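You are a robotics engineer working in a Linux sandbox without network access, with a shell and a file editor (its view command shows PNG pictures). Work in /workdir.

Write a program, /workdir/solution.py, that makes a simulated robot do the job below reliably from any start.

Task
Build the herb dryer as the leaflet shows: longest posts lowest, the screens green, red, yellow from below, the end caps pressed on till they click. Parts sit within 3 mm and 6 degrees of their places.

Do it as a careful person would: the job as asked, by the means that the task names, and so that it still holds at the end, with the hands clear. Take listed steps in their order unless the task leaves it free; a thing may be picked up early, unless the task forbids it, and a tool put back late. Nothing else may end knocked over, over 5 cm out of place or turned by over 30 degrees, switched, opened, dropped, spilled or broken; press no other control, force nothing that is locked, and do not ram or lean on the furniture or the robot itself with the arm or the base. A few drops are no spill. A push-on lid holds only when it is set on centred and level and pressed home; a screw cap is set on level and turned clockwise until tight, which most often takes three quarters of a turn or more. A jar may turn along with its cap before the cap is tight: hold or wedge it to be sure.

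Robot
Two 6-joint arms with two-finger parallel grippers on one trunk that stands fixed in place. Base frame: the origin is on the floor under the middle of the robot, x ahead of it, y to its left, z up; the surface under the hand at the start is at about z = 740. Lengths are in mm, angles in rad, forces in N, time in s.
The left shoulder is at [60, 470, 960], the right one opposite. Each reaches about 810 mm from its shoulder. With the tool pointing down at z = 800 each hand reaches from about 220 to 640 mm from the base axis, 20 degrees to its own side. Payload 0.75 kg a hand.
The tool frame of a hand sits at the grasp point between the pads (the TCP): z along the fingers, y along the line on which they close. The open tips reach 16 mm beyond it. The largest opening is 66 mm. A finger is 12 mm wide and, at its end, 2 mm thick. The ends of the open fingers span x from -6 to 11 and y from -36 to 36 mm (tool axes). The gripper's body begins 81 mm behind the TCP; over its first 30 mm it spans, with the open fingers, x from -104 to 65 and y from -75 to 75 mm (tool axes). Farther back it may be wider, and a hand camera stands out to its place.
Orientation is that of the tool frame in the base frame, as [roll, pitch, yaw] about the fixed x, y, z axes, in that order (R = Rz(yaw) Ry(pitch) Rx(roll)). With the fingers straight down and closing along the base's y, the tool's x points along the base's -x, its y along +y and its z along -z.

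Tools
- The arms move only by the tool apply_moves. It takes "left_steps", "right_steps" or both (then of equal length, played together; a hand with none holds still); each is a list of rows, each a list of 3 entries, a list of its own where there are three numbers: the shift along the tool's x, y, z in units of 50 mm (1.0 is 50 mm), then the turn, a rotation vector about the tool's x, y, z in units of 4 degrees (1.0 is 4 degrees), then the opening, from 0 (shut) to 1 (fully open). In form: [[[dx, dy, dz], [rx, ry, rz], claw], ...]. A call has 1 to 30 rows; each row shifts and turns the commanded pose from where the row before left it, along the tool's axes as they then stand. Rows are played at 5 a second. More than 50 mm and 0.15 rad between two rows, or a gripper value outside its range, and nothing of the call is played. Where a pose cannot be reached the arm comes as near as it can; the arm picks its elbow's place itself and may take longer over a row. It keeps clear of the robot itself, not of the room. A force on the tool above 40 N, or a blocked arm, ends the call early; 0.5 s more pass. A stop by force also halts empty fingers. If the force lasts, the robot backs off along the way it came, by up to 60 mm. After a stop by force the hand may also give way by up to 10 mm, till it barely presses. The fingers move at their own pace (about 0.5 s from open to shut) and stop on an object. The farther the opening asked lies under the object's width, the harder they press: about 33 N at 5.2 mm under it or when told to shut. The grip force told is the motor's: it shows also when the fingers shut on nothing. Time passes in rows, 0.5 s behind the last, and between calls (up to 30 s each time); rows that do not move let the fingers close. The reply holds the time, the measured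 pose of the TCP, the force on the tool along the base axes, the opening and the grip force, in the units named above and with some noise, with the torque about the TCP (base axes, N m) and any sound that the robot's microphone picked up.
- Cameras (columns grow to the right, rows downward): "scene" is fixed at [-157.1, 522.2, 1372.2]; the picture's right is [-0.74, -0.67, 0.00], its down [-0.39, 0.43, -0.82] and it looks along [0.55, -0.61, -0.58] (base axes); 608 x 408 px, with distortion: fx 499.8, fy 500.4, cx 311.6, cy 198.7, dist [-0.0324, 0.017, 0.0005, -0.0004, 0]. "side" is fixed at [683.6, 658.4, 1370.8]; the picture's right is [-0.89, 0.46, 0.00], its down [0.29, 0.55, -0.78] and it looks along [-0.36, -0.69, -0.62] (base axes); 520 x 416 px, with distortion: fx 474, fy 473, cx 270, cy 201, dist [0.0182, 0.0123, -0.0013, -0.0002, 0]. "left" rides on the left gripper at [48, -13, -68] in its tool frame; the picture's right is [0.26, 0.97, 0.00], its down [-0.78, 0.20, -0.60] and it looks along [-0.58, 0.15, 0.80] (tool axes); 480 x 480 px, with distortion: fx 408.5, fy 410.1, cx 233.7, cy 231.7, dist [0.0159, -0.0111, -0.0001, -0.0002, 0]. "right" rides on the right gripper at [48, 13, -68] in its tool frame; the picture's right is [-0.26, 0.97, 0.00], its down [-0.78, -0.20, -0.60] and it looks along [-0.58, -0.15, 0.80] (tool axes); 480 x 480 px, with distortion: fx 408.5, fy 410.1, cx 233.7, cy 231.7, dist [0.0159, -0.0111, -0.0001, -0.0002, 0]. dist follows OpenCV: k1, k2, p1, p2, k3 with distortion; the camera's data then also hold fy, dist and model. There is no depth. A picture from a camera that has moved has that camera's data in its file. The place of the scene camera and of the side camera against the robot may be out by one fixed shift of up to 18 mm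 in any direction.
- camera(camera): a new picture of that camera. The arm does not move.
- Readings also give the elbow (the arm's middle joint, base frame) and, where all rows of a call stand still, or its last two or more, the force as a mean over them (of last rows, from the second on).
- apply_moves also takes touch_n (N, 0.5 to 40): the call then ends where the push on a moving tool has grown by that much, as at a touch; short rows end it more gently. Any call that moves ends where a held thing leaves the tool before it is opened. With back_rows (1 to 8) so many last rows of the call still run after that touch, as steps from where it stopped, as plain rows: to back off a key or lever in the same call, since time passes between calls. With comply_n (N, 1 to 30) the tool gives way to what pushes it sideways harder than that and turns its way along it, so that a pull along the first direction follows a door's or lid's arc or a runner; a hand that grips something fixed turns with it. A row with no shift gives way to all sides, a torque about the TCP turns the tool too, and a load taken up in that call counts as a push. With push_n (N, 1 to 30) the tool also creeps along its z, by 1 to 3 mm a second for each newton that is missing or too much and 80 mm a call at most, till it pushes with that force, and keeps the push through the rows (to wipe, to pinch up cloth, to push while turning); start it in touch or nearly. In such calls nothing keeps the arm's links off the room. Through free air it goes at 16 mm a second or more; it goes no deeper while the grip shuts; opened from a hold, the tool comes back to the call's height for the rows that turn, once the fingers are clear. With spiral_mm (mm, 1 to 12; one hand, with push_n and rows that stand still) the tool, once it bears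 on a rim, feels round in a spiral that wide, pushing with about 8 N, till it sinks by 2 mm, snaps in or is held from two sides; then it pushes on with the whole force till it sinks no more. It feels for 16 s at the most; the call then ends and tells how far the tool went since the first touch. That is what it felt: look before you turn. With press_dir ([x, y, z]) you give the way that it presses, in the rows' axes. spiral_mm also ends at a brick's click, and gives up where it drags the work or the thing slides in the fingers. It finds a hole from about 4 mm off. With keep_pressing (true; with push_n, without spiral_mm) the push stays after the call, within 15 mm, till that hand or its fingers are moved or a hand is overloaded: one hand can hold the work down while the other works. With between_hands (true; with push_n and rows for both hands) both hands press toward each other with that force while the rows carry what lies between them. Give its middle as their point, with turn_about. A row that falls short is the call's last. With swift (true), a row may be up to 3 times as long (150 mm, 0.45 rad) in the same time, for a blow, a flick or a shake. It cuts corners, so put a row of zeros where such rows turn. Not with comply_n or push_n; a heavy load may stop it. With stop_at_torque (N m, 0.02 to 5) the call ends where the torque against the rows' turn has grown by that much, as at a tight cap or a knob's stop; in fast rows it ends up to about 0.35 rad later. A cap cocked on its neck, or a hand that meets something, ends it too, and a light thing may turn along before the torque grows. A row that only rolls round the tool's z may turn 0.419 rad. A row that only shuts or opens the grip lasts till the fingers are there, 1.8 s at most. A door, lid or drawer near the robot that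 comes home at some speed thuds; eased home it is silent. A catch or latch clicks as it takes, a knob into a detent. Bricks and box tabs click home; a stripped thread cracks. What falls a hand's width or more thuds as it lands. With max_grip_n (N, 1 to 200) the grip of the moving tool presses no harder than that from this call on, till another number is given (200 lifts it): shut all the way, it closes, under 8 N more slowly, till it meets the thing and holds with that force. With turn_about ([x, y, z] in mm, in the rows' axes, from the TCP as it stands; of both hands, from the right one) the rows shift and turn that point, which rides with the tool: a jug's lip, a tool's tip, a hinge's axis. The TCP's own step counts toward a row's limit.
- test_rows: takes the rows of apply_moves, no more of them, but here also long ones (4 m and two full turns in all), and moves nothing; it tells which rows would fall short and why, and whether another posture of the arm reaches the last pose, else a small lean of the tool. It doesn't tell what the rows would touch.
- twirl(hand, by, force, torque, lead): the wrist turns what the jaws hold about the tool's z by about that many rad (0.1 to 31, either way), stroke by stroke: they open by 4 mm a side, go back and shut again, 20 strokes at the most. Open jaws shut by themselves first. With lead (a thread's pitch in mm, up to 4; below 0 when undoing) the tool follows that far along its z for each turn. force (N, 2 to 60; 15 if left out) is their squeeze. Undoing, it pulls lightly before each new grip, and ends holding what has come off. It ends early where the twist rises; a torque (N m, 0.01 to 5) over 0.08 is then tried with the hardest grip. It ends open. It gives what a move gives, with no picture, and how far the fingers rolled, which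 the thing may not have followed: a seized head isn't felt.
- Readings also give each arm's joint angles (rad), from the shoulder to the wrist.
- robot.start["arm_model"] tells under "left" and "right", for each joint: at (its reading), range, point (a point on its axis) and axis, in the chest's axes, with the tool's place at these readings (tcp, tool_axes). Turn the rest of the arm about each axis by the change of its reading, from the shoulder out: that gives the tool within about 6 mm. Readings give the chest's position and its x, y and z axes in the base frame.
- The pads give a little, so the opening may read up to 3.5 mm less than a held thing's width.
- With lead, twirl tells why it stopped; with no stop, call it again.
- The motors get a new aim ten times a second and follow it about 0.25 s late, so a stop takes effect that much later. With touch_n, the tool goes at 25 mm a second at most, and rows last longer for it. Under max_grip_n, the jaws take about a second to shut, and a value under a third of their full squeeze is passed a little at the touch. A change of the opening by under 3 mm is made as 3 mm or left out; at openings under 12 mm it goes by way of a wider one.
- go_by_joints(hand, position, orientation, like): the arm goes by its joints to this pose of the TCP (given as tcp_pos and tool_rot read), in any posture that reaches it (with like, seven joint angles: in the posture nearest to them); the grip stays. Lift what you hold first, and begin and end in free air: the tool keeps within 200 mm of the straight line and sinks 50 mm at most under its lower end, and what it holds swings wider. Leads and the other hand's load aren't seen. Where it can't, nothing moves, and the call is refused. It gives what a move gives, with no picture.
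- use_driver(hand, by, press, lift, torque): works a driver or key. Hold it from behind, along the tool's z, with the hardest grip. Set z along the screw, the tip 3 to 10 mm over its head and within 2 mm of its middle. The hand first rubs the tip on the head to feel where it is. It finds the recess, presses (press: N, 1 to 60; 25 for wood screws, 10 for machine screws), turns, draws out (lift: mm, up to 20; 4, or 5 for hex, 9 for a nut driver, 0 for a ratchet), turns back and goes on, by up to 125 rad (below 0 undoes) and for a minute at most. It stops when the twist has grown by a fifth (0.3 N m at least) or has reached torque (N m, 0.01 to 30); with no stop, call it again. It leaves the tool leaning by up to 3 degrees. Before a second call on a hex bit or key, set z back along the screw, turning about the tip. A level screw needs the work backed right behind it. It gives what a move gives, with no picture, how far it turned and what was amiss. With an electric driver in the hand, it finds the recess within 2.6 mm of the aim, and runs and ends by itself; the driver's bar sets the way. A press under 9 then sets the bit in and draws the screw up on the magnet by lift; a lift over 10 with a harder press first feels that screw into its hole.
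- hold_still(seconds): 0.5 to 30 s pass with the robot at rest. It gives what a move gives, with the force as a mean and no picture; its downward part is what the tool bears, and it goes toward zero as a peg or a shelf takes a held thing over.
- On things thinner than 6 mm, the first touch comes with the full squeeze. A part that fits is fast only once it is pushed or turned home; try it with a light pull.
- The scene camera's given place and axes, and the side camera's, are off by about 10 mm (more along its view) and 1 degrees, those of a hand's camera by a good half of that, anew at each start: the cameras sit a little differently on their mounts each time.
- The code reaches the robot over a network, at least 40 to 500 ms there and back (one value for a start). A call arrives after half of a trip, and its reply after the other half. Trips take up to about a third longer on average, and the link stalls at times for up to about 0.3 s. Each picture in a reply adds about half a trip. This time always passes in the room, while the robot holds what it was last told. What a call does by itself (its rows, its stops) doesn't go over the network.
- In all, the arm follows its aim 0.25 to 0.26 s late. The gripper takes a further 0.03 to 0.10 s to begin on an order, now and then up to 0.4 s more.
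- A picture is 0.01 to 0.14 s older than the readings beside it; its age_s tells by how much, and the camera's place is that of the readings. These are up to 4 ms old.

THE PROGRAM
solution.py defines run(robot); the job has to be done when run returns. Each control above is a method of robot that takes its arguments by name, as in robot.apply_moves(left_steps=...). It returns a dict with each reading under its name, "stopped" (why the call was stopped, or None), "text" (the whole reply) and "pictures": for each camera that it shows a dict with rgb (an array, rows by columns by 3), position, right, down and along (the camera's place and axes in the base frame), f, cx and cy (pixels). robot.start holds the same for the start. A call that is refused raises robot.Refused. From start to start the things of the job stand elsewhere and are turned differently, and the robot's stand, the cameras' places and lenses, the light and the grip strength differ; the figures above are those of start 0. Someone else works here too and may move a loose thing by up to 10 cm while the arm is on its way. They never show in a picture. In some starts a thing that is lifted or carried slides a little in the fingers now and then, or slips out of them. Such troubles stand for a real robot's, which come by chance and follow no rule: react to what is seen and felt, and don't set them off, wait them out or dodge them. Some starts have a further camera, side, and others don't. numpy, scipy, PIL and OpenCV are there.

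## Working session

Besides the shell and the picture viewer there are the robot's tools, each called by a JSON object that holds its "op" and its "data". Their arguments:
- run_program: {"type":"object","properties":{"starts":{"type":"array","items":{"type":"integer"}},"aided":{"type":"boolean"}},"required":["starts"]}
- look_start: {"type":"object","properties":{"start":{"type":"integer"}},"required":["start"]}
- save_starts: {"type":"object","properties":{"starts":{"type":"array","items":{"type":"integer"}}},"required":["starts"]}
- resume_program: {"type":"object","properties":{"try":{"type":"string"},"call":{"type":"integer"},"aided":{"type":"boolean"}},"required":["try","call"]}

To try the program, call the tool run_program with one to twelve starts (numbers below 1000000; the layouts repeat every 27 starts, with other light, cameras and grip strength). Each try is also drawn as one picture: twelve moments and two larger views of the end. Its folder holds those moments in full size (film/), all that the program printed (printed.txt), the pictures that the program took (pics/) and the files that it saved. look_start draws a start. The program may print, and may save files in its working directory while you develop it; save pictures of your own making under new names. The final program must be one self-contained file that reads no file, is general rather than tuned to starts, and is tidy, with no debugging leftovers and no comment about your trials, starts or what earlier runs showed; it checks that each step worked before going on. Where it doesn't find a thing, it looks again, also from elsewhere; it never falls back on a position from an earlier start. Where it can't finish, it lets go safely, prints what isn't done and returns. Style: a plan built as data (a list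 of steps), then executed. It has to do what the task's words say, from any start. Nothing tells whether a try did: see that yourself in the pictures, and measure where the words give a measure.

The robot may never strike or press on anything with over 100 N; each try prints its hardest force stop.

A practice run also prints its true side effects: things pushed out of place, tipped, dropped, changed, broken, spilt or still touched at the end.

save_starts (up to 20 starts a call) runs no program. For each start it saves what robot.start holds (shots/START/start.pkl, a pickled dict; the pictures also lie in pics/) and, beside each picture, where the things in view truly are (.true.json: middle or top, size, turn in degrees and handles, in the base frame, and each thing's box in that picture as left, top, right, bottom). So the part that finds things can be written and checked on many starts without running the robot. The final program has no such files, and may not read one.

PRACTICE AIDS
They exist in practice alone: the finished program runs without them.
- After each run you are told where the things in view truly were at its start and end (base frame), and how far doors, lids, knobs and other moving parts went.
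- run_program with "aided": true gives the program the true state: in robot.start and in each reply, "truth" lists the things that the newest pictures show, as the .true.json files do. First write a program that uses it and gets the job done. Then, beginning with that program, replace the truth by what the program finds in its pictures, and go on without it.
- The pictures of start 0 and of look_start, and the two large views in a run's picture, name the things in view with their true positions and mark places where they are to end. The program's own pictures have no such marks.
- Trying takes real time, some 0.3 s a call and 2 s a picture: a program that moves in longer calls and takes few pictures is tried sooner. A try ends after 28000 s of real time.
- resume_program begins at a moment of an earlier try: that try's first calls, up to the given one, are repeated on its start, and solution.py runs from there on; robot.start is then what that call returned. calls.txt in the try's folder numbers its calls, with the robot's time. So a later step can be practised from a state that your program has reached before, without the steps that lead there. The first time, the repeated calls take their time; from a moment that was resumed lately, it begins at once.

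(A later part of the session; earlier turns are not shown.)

```bash
cd /workdir; cat > lay.py <<'E'
import json,glob,pickle,sys
for s in map(int,sys.argv[1:]):
    st=pickle.load(open(f'shots/{s}/start.pkl','rb'))
    T=json.load(open(f'shots/{s}/pics/000_scene.true.json'))['things']
    print('==',s,list(st['pictures']),st['left_tcp_pos'],st['right_tcp_pos'],st['chest position'],st['pictures']['scene']['position'],st['pictures']['scene']['rgb'].shape,st['pictures']['left']['rgb'].shape, st['pictures']['left']['f'])
    print('  ','; '.join(f"{t['name'].split()[0][:3]} {t['centre'][0]:.0f},{t['centre'][1]:.0f},{t['foot_top_z'][0]:.0f}"+(f" y{t['yaw']:.0f}" if 'post' not in t['name'] else '')+(f" T{t['tilt']}" if t['tilt'] else '') for t in T))
E
python3 lay.py 0 1 2 3 4 5 6 7 8 9 10 11
```

```text
== 0 ['scene', 'right', 'left', 'side'] [414.9, 313.8, 1070.5] [343.4, -87.0, 1013.8] [0.0, 0.1, 960.1] [-157.1  522.2 1372.2] (408, 608, 3) (480, 480, 3) 408.5
   lon 540,88,752; lon 460,-220,752; lon 380,140,752; lon 460,-168,752; gre 360,265,760 y-90; med 623,-251,740; med 273,245,752; med 300,-233,752; med 375,75,752; red 510,-345,760 y-90; sho 408,-191,752; sho 276,169,752; sho 292,-116,752; sho 425,114,752; yel 510,265,760 y-90; mus 360,-345,760 y-90
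== 1 ['scene', 'right', 'left', 'side'] [305.5, 179.1, 1093.5] [342.2, -89.7, 966.2] [-0.0, 0.2, 960.0] [ 320.9 -299.8 1748.8] (408, 608, 3) (480, 480, 3) 408.5
   lon 590,88,752; lon 510,-220,752; lon 430,140,752; lon 510,-168,752; gre 410,265,760 y-90; med 396,-186,752; med 643,98,752; med 339,-162,752; med 651,154,752; red 560,-345,760 y-90; sho 630,-223,752; sho 486,97,752; sho 572,-230,752; sho 304,80,740; yel 560,265,760 y-90; mus 410,-345,760 y-90
== 2 ['scene', 'right', 'left', 'side'] [276.7, 89.0, 1066.2] [318.6, -154.8, 1030.9] [-0.0, 0.2, 959.9] [  61.7 -127.2 1747.3] (408, 608, 3) (480, 480, 3) 408.5
   lon 590,-12,752; lon 510,-320,752; lon 430,40,752; lon 510,-268,752; gre 410,165,760 y-90; med 352,-256,752; med 322,38,752; med 639,-278,752; med 323,116,752; red 560,-445,760 y-90; sho 360,-302,752; sho 554,34,752; sho 553,-320,752; sho 320,-64,752; yel 560,165,760 y-90; mus 410,-445,760 y-90
== 3 ['scene', 'right', 'left', 'side'] [322.5, 145.6, 997.7] [333.9, -118.4, 1034.8] [-0.1, 0.2, 960.0] [ 133.2 -239.4 1741.4] (408, 608, 3) (480, 480, 3) 408.5
   lon 540,38,752; lon 460,-270,752; lon 380,90,752; lon 460,-218,752; gre 360,215,760 y-90; med 309,-252,752; med 554,107,752; med 495,-247,752; med 648,104,740 T90; red 510,-395,760 y-90; sho 371,-207,752; sho 275,124,752; sho 399,-267,752; sho 337,60,752; yel 510,215,760 y-90; mus 360,-395,760 y-90
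== 4 ['scene', 'right', 'left', 'side'] [355.6, 220.5, 1027.8] [278.9, -79.9, 1066.7] [-0.1, -0.0, 959.9] [ 205.8 -288.6 1764.6] (408, 608, 3) (480, 480, 3) 408.5
   lon 590,88,752; lon 510,-220,752; lon 430,140,752; lon 510,-168,752; gre 410,265,760 y-90; med 446,-226,752; med 301,104,740; med 338,-219,752; med 396,149,752; red 560,-345,760 y-90; sho 640,-193,752; sho 547,113,752; sho 330,-141,752; sho 496,96,752; yel 560,265,760 y-90; mus 410,-345,760 y-90
== 5 ['scene', 'right', 'left', 'side'] [352.6, 224.6, 1036.4] [348.8, -61.2, 1007.2] [0.1, 0.1, 960.0] [ 187.4 -185.8 1751.6] (408, 608, 3) (480, 480, 3) 408.5
   lon 540,138,752; lon 460,-170,752; lon 380,190,752; lon 460,-118,752; gre 360,315,760 y-90; med 617,-109,740; med 270,172,752; med 587,-179,752; med 640,228,736 T88; red 510,-295,760 y-90; sho 384,-145,752; sho 459,154,752; sho 379,-187,752; sho 283,101,752; yel 510,315,760 y-90; mus 360,-295,760 y-90
== 6 ['scene', 'right', 'left', 'side'] [398.2, 304.7, 1000.3] [287.4, -37.4, 1052.1] [0.1, 0.2, 960.1] [ 320.4  -67.  1822.9] (408, 608, 3) (480, 480, 3) 408.5
   lon 640,138,752; lon 560,-170,752; lon 480,190,752; lon 560,-118,752; gre 460,315,760 y-90; med 748,-304,738 T90; med 352,108,740; med 726,-205,740; med 402,208,752; red 610,-295,760 y-90; sho 693,-140,752; sho 718,242,740; sho 392,-182,752; sho 597,202,752; yel 610,315,760 y-90; mus 460,-295,760 y-90
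== 7 ['scene', 'right', 'left', 'side'] [321.6, 148.5, 1009.2] [327.5, -134.5, 1044.4] [-0.1, 0.1, 959.9] [ 726.7  280.2 1650.3] (408, 608, 3) (480, 480, 3) 408.5
   lon 540,38,752; lon 460,-270,752; lon 380,90,752; lon 460,-218,752; gre 360,215,760 y-90; med 625,-337,740; med 266,119,752; med 617,-278,740; med 596,124,752; red 510,-395,760 y-90; sho 637,-235,740; sho 319,80,752; sho 308,-214,752; sho 305,40,752; yel 510,215,760 y-90; mus 360,-395,760 y-90
== 8 ['scene', 'right', 'left', 'side'] [268.9, 109.1, 1082.9] [339.0, -102.2, 1037.7] [0.1, 0.2, 960.0] [  87.9 -126.7 1774.9] (408, 608, 3) (480, 480, 3) 408.5
   lon 540,38,752; lon 460,-270,752; lon 380,90,752; lon 460,-218,752; gre 360,215,760 y-90; med 619,-286,740; med 497,68,752; med 511,-241,752; med 540,90,752; red 510,-395,760 y-90; sho 596,-371,752; sho 307,70,752; sho 304,-226,752; sho 434,63,752; yel 510,215,760 y-90; mus 360,-395,760 y-90
== 9 ['scene', 'right', 'left', 'side'] [348.9, 59.1, 966.6] [421.1, -326.7, 1069.4] [-0.0, -0.0, 960.0] [ 126.3 -216.9 1774.6] (408, 608, 3) (480, 480, 3) 408.5
   lon 540,-12,752; lon 460,-320,752; lon 380,40,752; lon 460,-268,752; gre 360,165,760 y-90; med 645,-299,737 T90; med 437,14,752; med 601,-401,752; med 287,-55,752; red 510,-445,760 y-90; sho 506,-261,752; sho 277,184,752; sho 302,-290,752; sho 296,2,752; yel 510,165,760 y-90; mus 360,-445,760 y-90
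== 10 ['scene', 'right', 'left', 'side'] [273.4, 98.1, 1068.2] [368.5, -198.1, 1009.5] [0.1, -0.0, 959.9] [ 523.2 -196.8 1788. ] (408, 608, 3) (480, 480, 3) 408.5
   lon 540,38,752; lon 460,-270,752; lon 380,90,752; lon 460,-218,752; gre 360,215,760 y-90; med 578,-223,752; med 431,80,752; med 500,-237,752; med 365,-24,752; red 510,-395,760 y-90; sho 621,-320,740; sho 618,187,740; sho 419,-238,752; sho 590,76,752; yel 510,215,760 y-90; mus 360,-395,760 y-90
== 11 ['scene', 'right', 'left', 'side'] [326.6, 137.9, 1026.2] [266.2, -115.4, 1087.5] [-0.1, 0.0, 959.9] [ -70.6 -133.3 2063.3] (408, 608, 3) (480, 480, 3) 408.5
   lon 540,38,752; lon 460,-270,752; lon 380,90,752; lon 460,-218,752; gre 360,215,760 y-90; med 596,-285,752; med 571,100,752; med 508,-251,752; med 641,194,738 T90; red 510,-395,760 y-90; sho 289,-171,752; sho 294,61,752; sho 305,-275,752; sho 648,108,738 T90; yel 510,215,760 y-90; mus 360,-395,760 y-90
```

```bash
cd /workdir; python3 lay.py 12 13 14 15 16 17 18 19 20 21 22 23 24 25 26 27 28 30 32 | cut -c1-420; grep -h -o '{"name[^}]*"tilt": [1-9][^}]*}' shots/*/pics/000_scene.true.json | cut -c1-170
```

```text
== 12 ['scene', 'right', 'left', 'side'] [398.6, 221.6, 1016.6] [269.7, -106.5, 1077.6] [-0.0, 0.3, 960.0] [ 288.6  -98.9 1800.4] (408, 608, 3) (480, 480, 3) 408.5
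   lon 590,88,752; lon 510,-220,752; lon 430,140,752; lon 510,-168,752; gre 410,265,760 y-90; med 698,-234,736 T90; med 322,197,752; med 391,-156,752; med 497,143,752; red 560,-345,760 y-90; sho 467,-187,752; sho 647,227,752; sho 343,-224,752; sho 304,87,740; yel 560,265,760 y-90; mus 410,-345,760 y-90
== 13 ['scene', 'right', 'left', 'side'] [328.3, 133.3, 1019.4] [364.8, -205.3, 1032.2] [0.1, -0.2, 960.0] [ 142.4 -147.6 1757.7] (408, 608, 3) (480, 480, 3) 408.5
   lon 540,38,752; lon 460,-270,752; lon 380,90,752; lon 460,-218,752; gre 360,215,760 y-90; med 349,-289,752; med 284,49,752; med 311,-240,752; med 615,78,740; red 510,-395,760 y-90; sho 287,-159,752; sho 649,124,737 T90; sho 602,-377,752; sho 580,39,752; yel 510,215,760 y-90; mus 360,-395,760 y-90
== 14 ['scene', 'right', 'left', 'side'] [410.2, 256.9, 1010.3] [279.8, -76.0, 1049.6] [0.2, -0.1, 960.0] [ 186.8  -97.5 1813.6] (408, 608, 3) (480, 480, 3) 408.5
   lon 540,138,752; lon 460,-170,752; lon 380,190,752; lon 460,-118,752; gre 360,315,760 y-90; med 496,-151,752; med 652,348,739 T90; med 325,-117,752; med 289,169,752; red 510,-295,760 y-90; sho 646,-232,738 T90; sho 501,157,752; sho 595,-273,752; sho 276,256,752; yel 510,315,760 y-90; mus 360,-295,760 y-90
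== 15 ['scene', 'right', 'left', 'side'] [360.5, 212.7, 1050.7] [336.3, -109.8, 1034.8] [-0.1, -0.0, 960.0] [ 119.3 -422.4 2043.8] (408, 608, 3) (480, 480, 3) 408.5
   lon 540,88,752; lon 460,-220,752; lon 380,140,752; lon 460,-168,752; gre 360,265,760 y-90; med 495,-220,752; med 267,45,752; med 328,-162,752; med 645,204,738 T90; red 510,-345,760 y-90; sho 397,-155,752; sho 493,107,752; sho 628,-287,740; sho 272,244,752; yel 510,265,760 y-90; mus 360,-345,760 y-90
== 16 ['scene', 'right', 'left', 'side'] [342.8, 88.8, 1015.5] [320.9, -149.4, 1035.1] [0.1, -0.0, 960.0] [  66.5 -199.1 1720.5] (408, 608, 3) (480, 480, 3) 408.5
   lon 540,-12,752; lon 460,-320,752; lon 380,40,752; lon 460,-268,752; gre 360,165,760 y-90; med 333,-270,752; med 341,32,752; med 513,-327,752; med 504,50,752; red 510,-445,760 y-90; sho 656,-348,736 T90; sho 593,62,752; sho 499,-284,752; sho 602,144,752; yel 510,165,760 y-90; mus 360,-445,760 y-90
== 17 ['scene', 'right', 'left', 'side'] [321.0, 150.8, 1041.5] [331.9, -121.9, 991.7] [0.1, -0.1, 960.0] [ 696.3  137.2 1741.6] (408, 608, 3) (480, 480, 3) 408.5
   lon 590,88,752; lon 510,-220,752; lon 430,140,752; lon 510,-168,752; gre 410,265,760 y-90; med 698,-299,736 T90; med 371,80,752; med 332,-138,752; med 632,135,752; red 560,-345,760 y-90; sho 644,-274,752; sho 535,159,752; sho 622,-227,752; sho 340,137,752; yel 560,265,760 y-90; mus 410,-345,760 y-90
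== 18 ['scene', 'right', 'left', 'side'] [316.0, 160.3, 1069.2] [313.4, -164.6, 1064.8] [0.0, -0.2, 959.8] [  97.9 -152.7 1769.8] (408, 608, 3) (480, 480, 3) 408.5
   lon 540,38,752; lon 460,-270,752; lon 380,90,752; lon 460,-218,752; gre 360,215,760 y-90; med 625,-341,740; med 499,50,752; med 407,-245,752; med 303,28,752; red 510,-395,760 y-90; sho 335,-237,752; sho 432,31,752; sho 495,-249,752; sho 619,181,740; yel 510,215,760 y-90; mus 360,-395,760 y-90
== 19 ['scene', 'right', 'left', 'side'] [323.3, 145.1, 1011.1] [309.1, -173.7, 1062.4] [-0.0, -0.0, 960.1] [ 273.7  672.7 1350.6] (408, 608, 3) (480, 480, 3) 408.5
   lon 540,38,752; lon 460,-270,752; lon 380,90,752; lon 460,-218,752; gre 360,215,760 y-90; med 636,-235,740; med 594,158,752; med 367,-243,752; med 326,24,752; red 510,-395,760 y-90; sho 644,-341,738 T90; sho 600,81,752; sho 295,-211,752; sho 274,41,752; yel 510,215,760 y-90; mus 360,-395,760 y-90
== 20 ['scene', 'right', 'left', 'side'] [274.8, 92.9, 1065.8] [321.6, -148.8, 1012.0] [0.1, 0.0, 960.1] [ 153.   -88.5 1776.5] (408, 608, 3) (480, 480, 3) 408.5
   lon 540,-12,752; lon 460,-320,752; lon 380,40,752; lon 460,-268,752; gre 360,165,760 y-90; med 582,-315,752; med 370,-52,752; med 534,-256,752; med 493,-16,752; red 510,-445,760 y-90; sho 638,-269,738 T80; sho 643,46,736 T90; sho 318,-273,752; sho 438,-22,752; yel 510,165,760 y-90; mus 360,-445,760 y-90
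== 21 ['scene', 'right', 'left', 'side'] [363.2, 207.8, 1042.7] [402.8, -110.1, 966.7] [0.1, 0.1, 960.0] [ 250.  -144.  1782.5] (408, 608, 3) (480, 480, 3) 408.5
   lon 540,38,752; lon 460,-270,752; lon 380,90,752; lon 460,-218,752; gre 360,215,760 y-90; med 339,-281,752; med 581,79,752; med 596,-349,752; med 648,213,737 T90; red 510,-395,760 y-90; sho 594,-245,752; sho 444,101,752; sho 641,-316,738 T90; sho 306,104,752; yel 510,215,760 y-90; mus 360,-395,760 y-90
== 22 ['scene', 'right', 'left', 'side'] [326.6, 138.3, 1060.9] [273.4, -96.2, 1067.1] [0.1, 0.1, 960.2] [  90.  -144.5 1728.4] (408, 608, 3) (480, 480, 3) 408.5
   lon 540,38,752; lon 460,-270,752; lon 380,90,752; lon 460,-218,752; gre 360,215,760 y-90; med 505,-215,752; med 599,173,752; med 283,-238,752; med 644,68,738 T90; red 510,-395,760 y-90; sho 553,-288,752; sho 517,105,752; sho 416,-237,752; sho 273,-11,752; yel 510,215,760 y-90; mus 360,-395,760 y-90
== 23 ['scene', 'right', 'left', 'side'] [264.2, 120.8, 1070.4] [324.9, -140.6, 1017.1] [-0.0, 0.0, 960.1] [ 206.9 -543.3 2054.4] (408, 608, 3) (480, 480, 3) 408.5
   lon 590,-12,752; lon 510,-320,752; lon 430,40,752; lon 510,-268,752; gre 410,165,760 y-90; med 652,-465,752; med 644,6,752; med 357,-328,752; med 651,137,752; red 560,-445,760 y-90; sho 343,-225,752; sho 325,182,752; sho 648,-286,752; sho 669,-37,740; yel 560,165,760 y-90; mus 410,-445,760 y-90
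== 24 ['scene', 'right', 'left', 'side'] [333.6, 119.6, 1020.5] [311.8, -167.3, 1071.3] [0.1, 0.1, 960.2] [ 686.7 -128.3 1747.2] (408, 608, 3) (480, 480, 3) 408.5
   lon 540,-12,752; lon 460,-320,752; lon 380,40,752; lon 460,-268,752; gre 360,165,760 y-90; med 597,-333,752; med 305,-28,752; med 417,-308,752; med 641,85,740 T90; red 510,-445,760 y-90; sho 306,-314,752; sho 326,17,752; sho 358,-296,752; sho 274,176,752; yel 510,165,760 y-90; mus 360,-445,760 y-90
== 25 ['scene', 'right', 'left', 'side'] [391.4, 305.9, 1087.2] [339.6, -99.3, 1001.8] [-0.1, -0.0, 960.0] [ 613.2  689.9 1425.2] (408, 608, 3) (480, 480, 3) 408.5
   lon 540,138,752; lon 460,-170,752; lon 380,190,752; lon 460,-118,752; gre 360,315,760 y-90; med 621,-257,740; med 418,136,752; med 589,-87,752; med 596,138,752; red 510,-295,760 y-90; sho 365,-126,752; sho 597,297,752; sho 320,-175,752; sho 649,211,738 T90; yel 510,315,760 y-90; mus 360,-295,760 y-90
== 26 ['scene', 'right', 'left', 'side'] [361.3, 211.5, 1018.9] [331.8, -122.9, 995.1] [0.2, 0.0, 960.0] [  96.2 -185.9 1734.2] (408, 608, 3) (480, 480, 3) 408.5
   lon 540,38,752; lon 460,-270,752; lon 380,90,752; lon 460,-218,752; gre 360,215,760 y-90; med 350,-198,752; med 291,15,752; med 588,-243,752; med 600,226,752; red 510,-395,760 y-90; sho 618,-294,740; sho 597,82,752; sho 650,-187,738 T90; sho 468,73,752; yel 510,215,760 y-90; mus 360,-395,760 y-90
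== 27 ['scene', 'right', 'left', 'side'] [434.2, 286.5, 1017.6] [339.9, -99.0, 1011.9] [0.1, 0.0, 960.1] [  75.6 -212.  1752.2] (408, 608, 3) (480, 480, 3) 408.5
   lon 540,88,752; lon 460,-220,752; lon 380,140,752; lon 460,-168,752; gre 360,265,760 y-90; med 623,-251,740; med 273,245,752; med 300,-233,752; med 375,75,752; red 510,-345,760 y-90; sho 408,-191,752; sho 276,169,752; sho 292,-116,752; sho 425,114,752; yel 510,265,760 y-90; mus 360,-345,760 y-90
== 28 ['scene', 'right', 'left', 'side'] [348.1, 230.8, 1013.5] [280.8, -74.4, 1060.6] [-0.2, 0.1, 960.0] [ 294.9 -150.1 1777.6] (408, 608, 3) (480, 480, 3) 408.5
   lon 590,88,752; lon 510,-220,752; lon 430,140,752; lon 510,-168,752; gre 410,265,760 y-90; med 396,-186,752; med 643,98,752; med 339,-162,752; med 651,154,752; red 560,-345,760 y-90; sho 630,-223,752; sho 486,97,752; sho 572,-230,752; sho 304,80,740; yel 560,265,760 y-90; mus 410,-345,760 y-90
== 30 ['scene', 'right', 'left', 'side'] [262.6, 123.1, 1082.5] [262.6, -122.4, 1094.6] [-0.0, 0.0, 959.8] [ 250.9 -139.5 1782.6] (408, 608, 3) (480, 480, 3) 408.5
   lon 540,38,752; lon 460,-270,752; lon 380,90,752; lon 460,-218,752; gre 360,215,760 y-90; med 309,-252,752; med 554,107,752; med 495,-247,752; med 648,104,740 T90; red 510,-395,760 y-90; sho 371,-207,752; sho 275,124,752; sho 399,-267,752; sho 337,60,752; yel 510,215,760 y-90; mus 360,-395,760 y-90
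== 32 ['scene', 'right', 'left', 'side'] [373.2, 277.4, 1098.2] [283.1, -61.8, 1047.0] [0.1, 0.1, 960.0] [ -13.6 -189.4 2062. ] (408, 608, 3) (480, 480, 3) 408.5
   lon 540,138,752; lon 460,-170,752; lon 380,190,752; lon 460,-118,752; gre 360,315,760 y-90; med 617,-109,740; med 270,172,752; med 587,-179,752; med 640,228,736 T88; red 510,-295,760 y-90; sho 384,-145,752; sho 459,154,752; sho 379,-187,752; sho 283,101,752; yel 510,315,760 y-90; mus 360,-295,760 y-90
{"name": "medium post", "centre": [641.0, 194.0, 750.0], "size": [20.0, 20.0, 70.0], "yaw": -91.0, "tilt": 90, "foot_top_z": [738.0, 762.0], "box": [238, 119, 247, 141]}
{"name": "short post", "centre": [648.0, 108.0, 750.0], "size": [20.0, 20.0, 65.0], "yaw": 89.0, "tilt": 90, "foot_top_z": [738.0, 762.0], "box": [268, 122, 277, 144]}
{"name": "medium post", "centre": [698.0, -234.0, 750.0], "size": [20.0, 20.0, 70.0], "yaw": -91.0, "tilt": 90, "foot_top_z": [736.0, 764.0], "box": [422, 159, 439, 179]}
{"name": "short post", "centre": [649.0, 124.0, 750.0], "size": [20.0, 20.0, 65.0], "yaw": 93.0, "tilt": 90, "foot_top_z": [737.0, 763.0], "box": [257, 106, 272, 133]}
{"name": "medium post", "centre": [652.0, 348.0, 750.0], "size": [20.0, 20.0, 70.0], "yaw": 84.0, "tilt": 90, "foot_top_z": [739.0, 761.0], "box": [243, 37, 267, 61]}
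{"name": "short post", "centre": [646.0, -232.0, 750.0], "size": [20.0, 20.0, 65.0], "yaw": -91.0, "tilt": 90, "foot_top_z": [738.0, 762.0], "box": [467, 171, 488, 200]}
{"name": "medium post", "centre": [645.0, 204.0, 750.0], "size": [20.0, 20.0, 70.0], "yaw": -97.0, "tilt": 90, "foot_top_z": [738.0, 762.0], "box": [331, 99, 354, 113]}
{"name": "short post", "centre": [656.0, -348.0, 750.0], "size": [20.0, 20.0, 65.0], "yaw": -93.0, "tilt": 90, "foot_top_z": [736.0, 764.0], "box": [450, 168, 464, 196]}
{"name": "medium post", "centre": [698.0, -299.0, 750.0], "size": [20.0, 20.0, 70.0], "yaw": -87.0, "tilt": 90, "foot_top_z": [736.0, 764.0], "box": [93, 229, 119, 263]}
{"name": "short post", "centre": [644.0, -341.0, 750.0], "size": [20.0, 20.0, 65.0], "yaw": -86.0, "tilt": 90, "foot_top_z": [738.0, 762.0], "box": [227, 134, 252, 141]}
{"name": "short post", "centre": [638.0, -269.0, 755.0], "size": [20.0, 20.0, 65.0], "yaw": -93.0, "tilt": 80, "foot_top_z": [738.0, 773.0], "box": [344, 72, 353, 99]}
{"name": "short post", "centre": [643.0, 46.0, 750.0], "size": [20.0, 20.0, 65.0], "yaw": 92.0, "tilt": 90, "foot_top_z": [736.0, 764.0], "box": [219, 92, 229, 118]}
{"name": "medium post", "centre": [648.0, 213.0, 750.0], "size": [20.0, 20.0, 70.0], "yaw": 91.0, "tilt": 90, "foot_top_z": [737.0, 763.0], "box": [254, 89, 273, 114]}
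{"name": "short post", "centre": [641.0, -316.0, 750.0], "size": [20.0, 20.0, 65.0], "yaw": -94.0, "tilt": 90, "foot_top_z": [738.0, 762.0], "box": [440, 197, 458, 222]}
{"name": "medium post", "centre": [644.0, 68.0, 750.0], "size": [20.0, 20.0, 70.0], "yaw": -93.0, "tilt": 90, "foot_top_z": [738.0, 763.0], "box": [273, 95, 289, 124]}
{"name": "medium post", "centre": [641.0, 85.0, 750.0], "size": [20.0, 20.0, 70.0], "yaw": 88.0, "tilt": 90, "foot_top_z": [740.0, 760.0], "box": [414, 314, 425, 350]}
{"name": "short post", "centre": [649.0, 211.0, 750.0], "size": [20.0, 20.0, 65.0], "yaw": 94.0, "tilt": 90, "foot_top_z": [738.0, 762.0], "box": [161, 310, 200, 333]}
{"name": "short post", "centre": [650.0, -187.0, 750.0], "size": [20.0, 20.0, 65.0], "yaw": 94.0, "tilt": 90, "foot_top_z": [738.0, 762.0], "box": [419, 195, 434, 222]}
{"name": "medium post", "centre": [648.0, 104.0, 750.0], "size": [20.0, 20.0, 70.0], "yaw": 96.0, "tilt": 90, "foot_top_z": [740.0, 760.0], "box": [316, 96, 334, 120]}
{"name": "medium post", "centre": [648.0, 104.0, 750.0], "size": [20.0, 20.0, 70.0], "yaw": 96.0, "tilt": 90, "foot_top_z": [740.0, 760.0], "box": [313, 81, 333, 109]}
{"name": "medium post", "centre": [640.0, 228.0, 751.0], "size": [20.0, 20.0, 70.0], "yaw": -92.0, "tilt": 88, "foot_top_z": [736.0, 766.0], "box": [288, 111, 304, 132]}
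{"name": "medium post", "centre": [748.0, -304.0, 750.0], "size": [20.0, 20.0, 70.0], "yaw": -82.0, "tilt": 90, "foot_top_z": [738.0, 762.0], "box": [475, 178, 493, 202]}
{"name": "medium post", "centre": [645.0, -299.0, 750.0], "size": [20.0, 20.0, 70.0], "yaw": -99.0, "tilt": 90, "foot_top_z": [737.0, 763.0], "box": [409, 125, 425, 149]}
{"name": "medium post", "centre": [641.0, 194.0, 750.0], "size": [20.0, 20.0, 70.0], "yaw": -91.0, "tilt": 90, "foot_top_z": [738.0, 762.0], "box": [189, 125, 198, 143]}
{"name": "short post", "centre": [648.0, 108.0, 750.0], "size": [20.0, 20.0, 65.0], "yaw": 89.0, "tilt": 90, "foot_top_z": [738.0, 762.0], "box": [221, 120, 228, 142]}
{"name": "medium post", "centre": [698.0, -234.0, 750.0], "size": [20.0, 20.0, 70.0], "yaw": -91.0, "tilt": 90, "foot_top_z": [736.0, 764.0], "box": [331, 53, 346, 77]}
{"name": "medium post", "centre": [640.0, 228.0, 751.0], "size": [20.0, 20.0, 70.0], "yaw": -92.0, "tilt": 88, "foot_top_z": [736.0, 766.0], "box": [346, 99, 368, 116]}
{"name": "medium post", "centre": [748.0, -304.0, 750.0], "size": [20.0, 20.0, 70.0], "yaw": -82.0, "tilt": 90, "foot_top_z": [738.0, 762.0], "box": [471, 176, 488, 201]}
{"name": "medium post", "centre": [645.0, -299.0, 750.0], "size": [20.0, 20.0, 70.0], "yaw": -99.0, "tilt": 90, "foot_top_z": [737.0, 763.0], "box": [407, 103, 415, 116]}
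```

```bash
cd /workdir; cat > mont.py <<'E'
import sys,cv2,numpy as np
# mont.py out cols scale files...
out,cols,s=sys.argv[1],int(sys.argv[2]),float(sys.argv[3])
ims=[]
for f in sys.argv[4:]:
    im=cv2.resize(cv2.imread(f),None,fx=s,fy=s,interpolation=cv2.INTER_AREA if s<1 else cv2.INTER_CUBIC)
    cv2.putText(im,f.replace('/pics','').replace('.png','')[-24:],(3,12),0,0.4,(0,255,255),1); ims.append(im)
h=max(i.shape[0] for i in ims); w=max(i.shape[1] for i in ims)
rows=(len(ims)+cols-1)//cols
M=np.zeros((rows*h,cols*w,3),np.uint8)
for k,i in enumerate(ims): M[k//cols*h:k//cols*h+i.shape[0],k%cols*w:k%cols*w+i.shape[1]]=i
cv2.imwrite(out,M)
E
python3 mont.py v/a.png 3 1 shots/{1,3,5,6,7,11}/pics/000_scene.png
```

```text
(no output)
```

View /workdir/v/a.png

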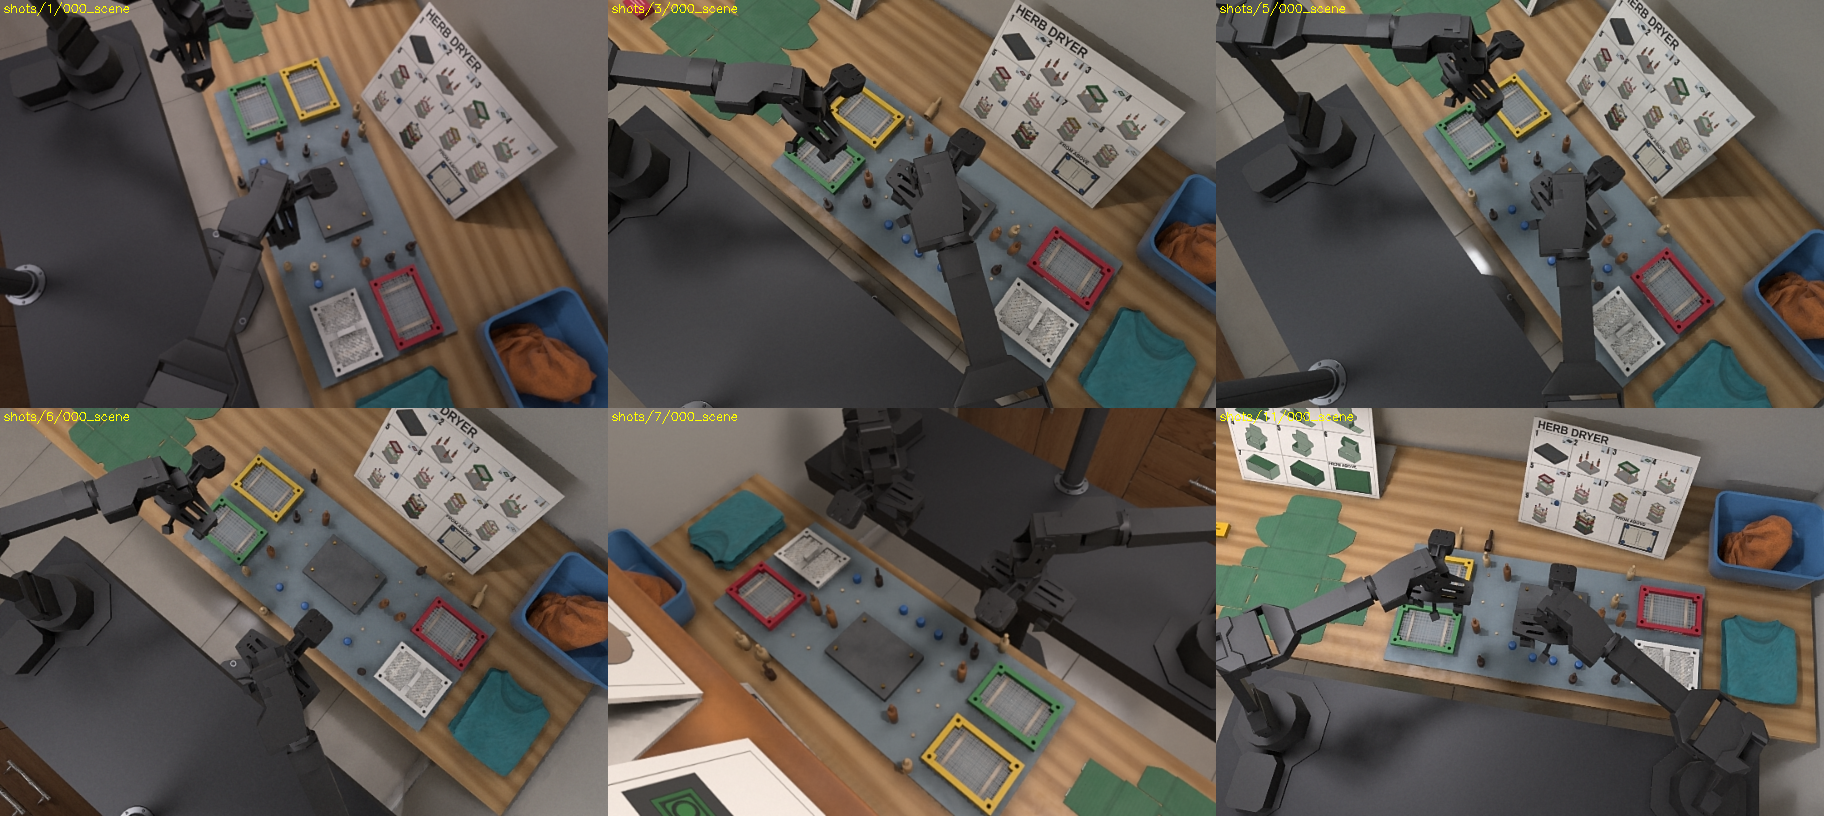

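```bash
cd /workdir; cat > solution.py <<'E'
import numpy as np, time
from scipy.spatial.transform import Rotation as Rot
def pose(r,h): return np.array(r[h+'_tcp_pos']), Rot.from_euler('xyz',r[h+'_tool_rot']).as_matrix()
def rows(p0,R0,p1,R1,claw,v=40,w=0.12):
    rv=Rot.from_matrix(R0.T@R1).as_rotvec()
    n=int(max(1,np.ceil(np.linalg.norm(p1-p0)/v),np.ceil(np.linalg.norm(rv)/w)))
    out=[];R=R0
    for i in range(n):
        out.append([list(R.T@(p1-p0)/n/50),list(np.degrees(rv/n)/4),claw]); R=R@Rot.from_rotvec(rv/n).as_matrix()
    return out
DOWN=np.diag([-1.,1,-1])
def run(robot):
    r=robot.start
    print([m for m in dir(robot) if not m.startswith('_')])
    p,R=pose(r,'right')
    def go(p1,R1,claw=1.0,**k):
        nonlocal p,R
        t=time.time()
        r=robot.apply_moves(right_steps=rows(p,R,np.array(p1,float),R1,claw),**k)
        p,R=np.array(p1,float),R1
        q,Q=pose(r,'right')
        print('go',p1,'err',np.round(q-p,1),np.round(np.degrees(Rot.from_matrix(Q@R.T).as_rotvec()),2),'t',r['time'],'wall',round(time.time()-t,2),list(r['pictures']),r['stopped'],r['right_contact_force'])
        return r
    r=go([400,-100,950],DOWN); print(r['text']); print(list(r))
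    for i in range(3): r=go(p,R)
    r=robot.hold_still(seconds=1); print(r['text'])
    for d in (1,1,1,1,1,-1,-1,-1,-1,-1): go(p+[d,0,0],R)
    for d in (1,1,1,1,1,-1,-1,-1,-1,-1): go(p+[0,d,0],R)
    for d in (1,1,1,1,1,-1,-1,-1,-1,-1): go(p+[0,0,d],R)
    t=time.time(); r=robot.camera(camera='right'); print(r['text'],list(r),time.time()-t)
    print(robot.test_rows(right_steps=rows(p,R,np.array([750.,-300,760]),DOWN,1.0)))
    go([520,-120,980],Rot.from_euler('y',-15,degrees=True).as_matrix()@DOWN); robot.camera(camera='right')
    go([520,-20,1000],Rot.from_euler('y',-15,degrees=True).as_matrix()@DOWN); robot.camera(camera='right')
    go([460,-40,860],Rot.from_euler('y',25,degrees=True).as_matrix()@DOWN); robot.camera(camera='right')
    go([460,-40,860],Rot.from_euler('y',25,degrees=True).as_matrix()@DOWN,0.0); robot.camera(camera='right')
    go([460,-40,900],DOWN)
    go([330,-345,850],DOWN); robot.camera(camera='right')
    go([480,-345,850],DOWN); robot.camera(camera='right')
E
```

```text
(no output)
```

{"op": "run_program", "data": {"starts": [0], "aided": true}}

```text
start 0: the program ran to its end; ended at 44 s after 50 calls; force stops 0; side effects: none; picture: runs/003_start0/film.png
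truly, at the start (base frame, mm): long post middle [540.0, 88.0, 794.0], turned -90.0 degrees; long post middle [460.0, -220.0, 794.0], turned -90.0 degrees; long post middle [380.0, 140.0, 794.0], turned -90.0 degrees; long post middle [460.0, -168.0, 794.0], turned -90.0 degrees; green drying screen middle [360.0, 265.0, 769.0], turned -90.0 degrees; medium post middle [623.0, -251.0, 775.0], turned 136.0 degrees; medium post middle [273.0, 245.0, 787.0], turned 19.0 degrees; medium post middle [300.0, -233.0, 787.0], turned 107.0 degrees; medium post middle [375.0, 75.0, 787.0], turned 112.0 degrees; red drying screen middle [510.0, -345.0, 769.0], turned -90.0 degrees; short post middle [408.0, -191.0, 784.0], turned -51.0 degrees; short post middle [276.0, 169.0, 784.0], turned -69.0 degrees; short post middle [292.0, -116.0, 784.0], turned 159.0 degrees; short post middle [425.0, 114.0, 784.0], turned 81.0 degrees; yellow drying screen middle [510.0, 265.0, 769.0], turned -90.0 degrees; muslin cover middle [360.0, -345.0, 773.0], turned -90.0 degrees
truly, at the end (base frame, mm): long post middle [540.0, 88.0, 794.0], turned -90.0 degrees; long post middle [460.0, -220.0, 794.0], turned -90.0 degrees; long post middle [380.0, 140.0, 794.0], turned -90.0 degrees; long post middle [460.0, -168.0, 794.0], turned -90.0 degrees; green drying screen middle [360.0, 265.0, 769.0], turned -90.0 degrees; medium post middle [623.0, -251.0, 775.0], turned 136.0 degrees; medium post middle [273.0, 245.0, 787.0], turned 19.0 degrees; medium post middle [300.0, -233.0, 787.0], turned 107.0 degrees; medium post middle [375.0, 75.0, 787.0], turned 112.0 degrees; red drying screen middle [510.0, -345.0, 769.0], turned -90.0 degrees; short post middle [408.0, -191.0, 784.0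], turned -51.0 degrees; short post middle [276.0, 169.0, 784.0], turned -69.0 degrees; short post middle [292.0, -116.0, 784.0], turned 159.0 degrees; short post middle [425.0, 114.0, 784.0], turned 81.0 degrees; yellow drying screen middle [510.0, 265.0, 769.0], turned -90.0 degrees; muslin cover middle [360.0, -345.0, 773.0], turned -90.0 degrees
6.0]}, {'name': 'green drying screen', 'centre': [360.0, 265.0, 769.0], 'size': [162.0, 114.0, 18.0], 'yaw': -90.0, 'tilt': 0, 'foot_top_z': [760.0, 778.0]}, {'name': 'medium post', 'centre': [623.0, -251.0, 775.0], 'size': [20.0, 20.0, 70.0], 'yaw': 136.0, 'tilt': 0, 'foot_top_z': [740.0, 810.0]}, {'name': 'medium post', 'centre': [273.0, 245.0, 787.0], 'size': [20.0, 20.0, 70.0], 'yaw': 19.0, 'tilt': 0, 'foot_top_z': [752.0, 822.0]}, {'name': 'medium post', 'centre': [300.0, -233.0, 787.0], 'size': [20.0, 20.0, 70.0], 'yaw': 107.0, 'tilt': 0, 'foot_top_z': [752.0, 822.0]}, {'name': 'medium post', 'centre': [375.0, 75.0, 787.0], 'size': [20.0, 20.0, 70.0], 'yaw': 112.0, 'tilt': 0, 'foot_top_z': [752.0, 822.0]}, {'name': 'red drying screen', 'centre': [510.0, -345.0, 769.0], 'size': [162.0, 114.0, 18.0], 'yaw': -90.0, 'tilt': 0, 'foot_top_z': [760.0, 778.0]}, {'name': 'short post', 'centre': [408.0, -191.0, 784.0], 'size': [20.0, 20.0, 65.0], 'yaw': -51.0, 'tilt': 0, 'foot_top_z': [752.0, 817.0]}, {'name': 'short post', 'centre': [276.0, 169.0, 784.0], 'size': [20.0, 20.0, 65.0], 'yaw': -69.0, 'tilt': 0, 'foot_top_z': [752.0, 817.0]}, {'name': 'short post', 'centre': [292.0, -116.0, 784.0], 'size': [20.0, 20.0, 65.0], 'yaw': 159.0, 'tilt': 0, 'foot_top_z': [752.0, 817.0]}, {'name': 'short post', 'centre': [425.0, 114.0, 784.0], 'size': [20.0, 20.0, 65.0], 'yaw': 81.0, 'tilt': 0, 'foot_top_z': [752.0, 817.0]}, {'name': 'yellow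 drying screen', 'centre': [510.0, 265.0, 769.0], 'size': [162.0, 114.0, 18.0], 'yaw': -90.0, 'tilt': 0, 'foot_top_z': [760.0, 778.0]}, {'name': 'muslin cover', 'centre': [360.0, -345.0, 773.0], 'size': [162.0, 114.0, 27.0], 'yaw': -90.0, 'tilt': 0, 'foot_top_z': [760.0, 787.0]}], 'pictures': {}}
go [520, -120, 980] err [-3.2 -1.9  0.8] [ 0.48  0.39 -0.19] t 33.2 wall 0.89 [] None [-8.9, -8.2, -2.5]
go [520, -20, 1000] err [  0.4 -62.4 -19.9] [-0.31  0.91 -0.17] t 34.6 wall 0.81 [] None [1.6, 1.7, 1.1]
go [460, -40, 860] err [ 29.8 -46.8  72. ] [  0.48 -22.77  -0.14] t 36.1 wall 0.87 [] None [-3.8, -4.2, 0.1]
go [460, -40, 860] err [ 29.  -47.3  61. ] [ -0.19 -21.79   0.08] t 37.6 wall 0.84 [] None [2.6, 1.9, 0.4]
go [460, -40, 900] err [ 15.5 -47.4  51.7] [ -0.05 -21.08   0.19] t 39.3 wall 0.91 [] None [5.9, 6.9, 1.1]
go [330, -345, 850] err [ 45.1 -45.2  13.8] [  0.48 -21.6    0.06] t 41.8 wall 1.43 [] None [5.1, 2.5, -1.7]
go [480, -345, 850] err [ 29.  -45.4  74. ] [  0.84 -22.29  -0.03] t 43.4 wall 0.92 [] None [-6.7, -0.6, -0.9]
```

```bash
cd /workdir; ls -R runs/003_start0 | head -50; cut -c1-700 runs/003_start0/printed.txt | head -120; head -20 runs/003_start0/calls.txt | cut -c1-200
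```

```text
runs/003_start0:
calls.txt
film
film.png
pics
printed.txt
solution.py

runs/003_start0/film:
00_0s.png
01_5s.png
02_11s.png
03_11s.png
04_16s.png
05_21s.png
06_26s.png
07_31s.png
08_38s.png
09_38s.png
10_43s.png
11_44s.png

runs/003_start0/pics:
000_left.json
000_left.png
000_right.json
000_right.png
000_scene.json
000_scene.png
000_side.json
000_side.png
042_right.json
042_right.png
045_right.json
045_right.png
047_right.json
047_right.png
049_right.json
049_right.png
052_right.json
052_right.png
055_right.json
055_right.png
058_right.json
058_right.png
['Refused', 'start']
go [400, -100, 950] err [-1.5  1.2  8.5] [ 0.49 -0.4  -0.2 ] t 1.2 wall 0.85 [] None [0.4, 1.1, 2.2]
time: 1.2
left_tcp_pos: [415.0, 313.6, 1070.5]
left_tool_rot: [3.138, -0.011, -3.141]
left_contact_force: [-1.2, -0.2, -0.3]
left_torque: [-0.03, 0.02, 0.03]
left_grip_width: 66.0
left_grip_force: 0.1
left_joint angles: [0.414, 0.105, 0.0, 1.405, 0.002, 1.644, 0.412]
left_elbow: [143.1, 433.0, 1251.9]
right_tcp_pos: [398.5, -98.8, 958.5]
right_tool_rot: [3.133, 0.007, 3.138]
right_contact_force: [0.4, 1.1, 2.2]
right_torque: [-0.09, 0.17, 0.0]
right_grip_width: 66.0
right_grip_force: 0.0
right_joint angles: [0.831, 0.525, 0.0, 1.15, 0.002, 1.456, 0.833]
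right_elbow: [196.0, -321.0, 1190.1]
right joints allow a turn about the tool's z of: [2.094, -3.84]
chest position: [0.0, 0.1, 960.1]
chest axes: [[1.0, 0.0, 0.0], [0.0, 1.0, 0.0], [0.0, 0.0, 1.0]]
['stopped', 'text', 'time', 'left_tcp_pos', 'left_tool_rot', 'left_contact_force', 'left_torque', 'left_grip_width', 'left_grip_force', 'left_joint angles', 'left_elbow', 'right_tcp_pos', 'right_tool_rot', 'right_contact_force', 'right_torque', 'right_grip_width', 'right_grip_force', 'right_joint angles', 'right_elbow', "right joints allow a turn about the tool's z of", 'chest position', 'chest axes', 'truth', 'pictures']
go [ 400. -100.  950.] err [-0.9  0.9  8.1] [ 0.49 -0.4  -0.2 ] t 2.1 wall 0.57 [] None [0.4, 0.9, 2.7]
go [ 400. -100.  950.] err [-0.9  0.7  7.8] [ 0.49 -0.4  -0.2 ] t 3.0 wall 0.58 [] None [1.5, 1.8, 2.3]
go [ 400. -100.  950.] err [-0.8  0.8  7.2] [ 0.38 -0.4  -0.2 ] t 3.8 wall 0.55 [] None [0.1, 0.0, 2.0]
time: 5.5
left_tcp_pos: [415.0, 313.6, 1070.6]
left_tool_rot: [3.138, -0.011, 3.14]
left_contact_force: [-0.4, -1.0, -0.4]
left_mean force: [0.08, 0.32, -0.19]
left_torque: [-0.02, 0.0, 0.01]
left_grip_width: 66.0
left_grip_force: 0.0
left_joint angles: [0.414, 0.105, 0.0, 1.403, 0.0, 1.644, 0.412]
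left_elbow: [143.1, 433.0, 1251.9]
right_tcp_pos: [399.2, -99.4, 956.7]
right_tool_rot: [3.134, 0.005, 3.138]
right_contact_force: [0.0, 0.8, 1.7]
right_mean force: [0.21, 0.7, 1.93]
right_torque: [-0.1, 0.11, -0.06]
right_grip_width: 66.0
right_grip_force: 0.0
right_joint angles: [0.829, 0.527, 0.0, 1.154, 0.002, 1.452, 0.833]
right_elbow: [196.9, -321.1, 1189.0]
chest position: [0.0, 0.1, 960.1]
chest axes: [[1.0, 0.0, 0.0], [0.0, 1.0, 0.0], [0.0, 0.0, 1.0]]
go [ 401. -100.  950.] err [-1.3  0.3  4.6] [ 0.21 -0.23 -0.21] t 6.3 wall 0.7 [] None [-4.4, -4.9, -0.8]
go [ 402. -100.  950.] err [-1.7  0.   3.4] [ 0.09 -0.11 -0.21] t 7.2 wall 0.56 [] None [-6.6, -7.3, -2.2]
go [ 403. -100.  950.] err [-1.4  0.1  4. ] [ 0.21 -0.11 -0.21] t 8.1 wall 0.58 [] None [-7.1, -6.5, -2.6]
go [ 404. -100.  950.] err [-1.7 -0.7  4.1] [ 0.21 -0.23 -0.09] t 8.9 wall 0.58 [] None [-5.9, -6.4, -1.9]
go [ 405. -100.  950.] err [-1.3 -0.3  3.8] [ 0.21 -0.23 -0.09] t 9.8 wall 0.59 [] None [-7.4, -6.9, -2.8]
go [ 404. -100.  950.] err [-0.2 -0.3  3.8] [ 0.21 -0.23 -0.09] t 10.6 wall 0.55 [] None [-2.7, -3.0, -0.3]
go [ 403. -100.  950.] err [ 0.8 -0.4  3.7] [ 0.21 -0.23 -0.09] t 11.4 wall 0.73 [] None [0.1, 0.4, 1.1]
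go [ 402. -100.  950.] err [ 1.7 -0.4  3.5] [ 0.21 -0.11 -0.09] t 12.3 wall 0.55 [] None [4.1, 4.5, 2.2]
go [ 401. -100.  950.] err [ 2.2 -0.5  3.4] [ 0.09 -0.11 -0.09] t 13.2 wall 0.59 [] None [3.7, 2.7, 1.8]
go [ 400. -100.  950.] err [ 2.8 -0.6  2.9] [ 0.09 -0.   -0.09] t 14.0 wall 0.6 [] None [3.9, 2.8, 1.7]
go [400. -99. 950.] err [ 2.  -1.   2.5] [ 0.09 -0.   -0.09] t 14.9 wall 0.6 [] None [-0.3, 0.0, 0.1]
go [400. -98. 950.] err [ 1.1 -1.   2.5] [ 0.09 -0.   -0.09] t 15.7 wall 0.6 [] None [-2.9, -3.4, -1.2]
go [400. -97. 950.] err [ 1.1 -1.8  2.6] [ 0.09 -0.   -0.09] t 16.6 wall 0.78 [] None [-3.6, -3.7, -1.5]
go [400. -96. 950.] err [ 0.6 -1.9  3.3] [ 0.09 -0.06 -0.09] t 17.4 wall 0.62 [] None [-6.7, -6.6, -2.2]
go [400. -95. 950.] err [ 0.7 -2.6  3.6] [ 0.09 -0.06 -0.09] t 18.3 wall 0.66 [] None [-5.9, -8.4, -1.6]
go [400. -96. 950.] err [ 0.8 -1.4  3.8] [ 0.21 -0.06 -0.09] t 19.2 wall 0.68 [] None [-5.9, -7.1, -1.6]
go [400. -97. 950.] err [ 0.7 -0.3  3.9] [ 0.21 -0.23 -0.09] t 20.2 wall 0.69 [] None [-2.8, -4.6, 0.6]
go [400. -98. 950.] err [0.7 0.8 3.8] [ 0.21 -0.23 -0.09] t 21.0 wall 0.59 [] None [-3.7, -2.5, -0.2]
go [400. -99. 950.] err [0.8 1.8 3.7] [ 0.21 -0.23 -0.09] t 21.9 wall 0.75 [] None [1.3, 2.1, 1.9]
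go [ 400. -100.  950.] err [0.7 2.4 3. ] [ 0.09 -0.11 -0.21] t 22.7 wall 0.6 [] None [3.7, 3.4, 1.8]
go [ 400. -100.  951.] err [0.5 2.  1.5] [ 0.03 -0.   -0.15] t 23.6 wall 0.58 [] None [3.0, 3.3, 1.6]
go [ 400. -100.  952.] err [0.7 1.5 0.3] [ 0.03 -0.   -0.15] t 24.5 wall 0.59 [] None [1.4, 1.5, 2.1]
go [ 400. -100.  953.] err [ 0.7  1.5 -0.8] [ 0.03 -0.   -0.15] t 25.3 wall 0.74 [] None [-0.1, -0.3, -0.3]
go [ 400. -100.  954.] err [ 0.5  1.2 -1.8] [-0.09  0.11 -0.15] t 26.2 wall 0.54 [] None [-0.7, -0.3, -1.2]
go [ 400. -100.  955.] err [ 0.4  1.  -2.8] [-0.21  0.23 -0.21] t 27.1 wall 0.7 [] None [-1.6, -0.8, -1.6]
go [ 400. -100.  954.] err [ 0.4  1.  -1.7] [-0.21  0.23 -0.21] t 27.9 wall 0.52 [] None [-1.4, -1.5, -0.5]
go [ 400. -100.  953.] err [ 0.3  1.  -0.7] [-0.21  0.23 -0.21] t 28.8 wall 0.54 [] None [1.3, 1.9, 1.2]
go [ 400. -100.  952.] err [ 0.5  1.2 -0.1] [-0.09  0.11 -0.21] t 29.6 wall 0.53 [] None [3.6, 4.2, 2.6]
go [ 400. -100.  951.] err [0.6 1.2 0.7] [-0.09  0.11 -0.21] t 30.5 wall 0.52 [] None [3.8, 3.5, 2.6]
go [ 400. -100.  950.] err [0.7 1.  1.5] [-0.09  0.11 -0.21] t 31.3 wall 0.54 [] None [3.1, 3.8, 1.3]
taken ['stopped', 'text', 'taken', 'truth', 'pictures'] 0.9346816539764404
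{'stopped': None, 'text': 'right hand would fall short: row 8, 9, 10, 11, 12 (row 8: joint 2 at its end (1 is at the shoulder); short by 34.0 mm and 0.0 rad; no clear posture reaches the last pose from here)', 'right hand would fall short': 'row 8, 9, 10, 11, 12 (row 8: joint 2 at its end (1 is at the shoulder); short by 34.0 mm and 0.0 rad; no clear posture reaches the last pose from here)', 'truth': [{'name': 'long post', 'centre': [540.0, 88.0, 794.0], 'size': [20.0, 20.0, 84.0], 'yaw': -90.0, 'tilt': 0, 'foot_top_z': [752.0, 836.0]}, {'name': 'long post', 'centre': [460.0, -220.0, 794.0], 'size': [20.0, 20.0, 84.0], 'yaw': -90.0, 'tilt': 0, 'foot_top_z': [752.0, 836.0]}, {'name': 'long p
go [520, -120, 980] err [-3.2 -1.9  0.8] [ 0.48  0.39 -0.19] t 33.2 wall 0.89 [] None [-8.9, -8.2, -2.5]
go [520, -20, 1000] err [  0.4 -62.4 -19.9] [-0.31  0.91 -0.17] t 34.6 wall 0.81 [] None [1.6, 1.7, 1.1]
go [460, -40, 860] err [ 29.8 -46.8  72. ] [  0.48 -22.77  -0.14] t 36.1 wall 0.87 [] None [-3.8, -4.2, 0.1]
go [460, -40, 860] err [ 29.  -47.3  61. ] [ -0.19 -21.79   0.08] t 37.6 wall 0.84 [] None [2.6, 1.9, 0.4]
go [460, -40, 900] err [ 15.5 -47.4  51.7] [ -0.05 -21.08   0.19] t 39.3 wall 0.91 [] None [5.9, 6.9, 1.1]
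go [330, -345, 850] err [ 45.1 -45.2  13.8] [  0.48 -21.6    0.06] t 41.8 wall 1.43 [] None [5.1, 2.5, -1.7]
go [480, -345, 850] err [ 29.  -45.4  74. ] [  0.84 -22.29  -0.03] t 43.4 wall 0.92 [] None [-6.7, -0.6, -0.9]
1 1.2 s apply_moves
2 2.1 s apply_moves
3 3.0 s apply_moves
4 3.8 s apply_moves
5 5.5 s hold_still
6 6.3 s apply_moves
7 7.2 s apply_moves
8 8.1 s apply_moves
9 8.9 s apply_moves
10 9.8 s apply_moves
11 10.6 s apply_moves
12 11.4 s apply_moves
13 12.3 s apply_moves
14 13.2 s apply_moves
15 14.0 s apply_moves
16 14.9 s apply_moves
17 15.7 s apply_moves
18 16.6 s apply_moves
19 17.4 s apply_moves
20 18.3 s apply_moves
```

```bash
cd /workdir; python3 mont.py v/a.png 3 1.3 runs/003_start0/pics/0{45,47,49,52,55,58}_right.png
```

```text
(no output)
```

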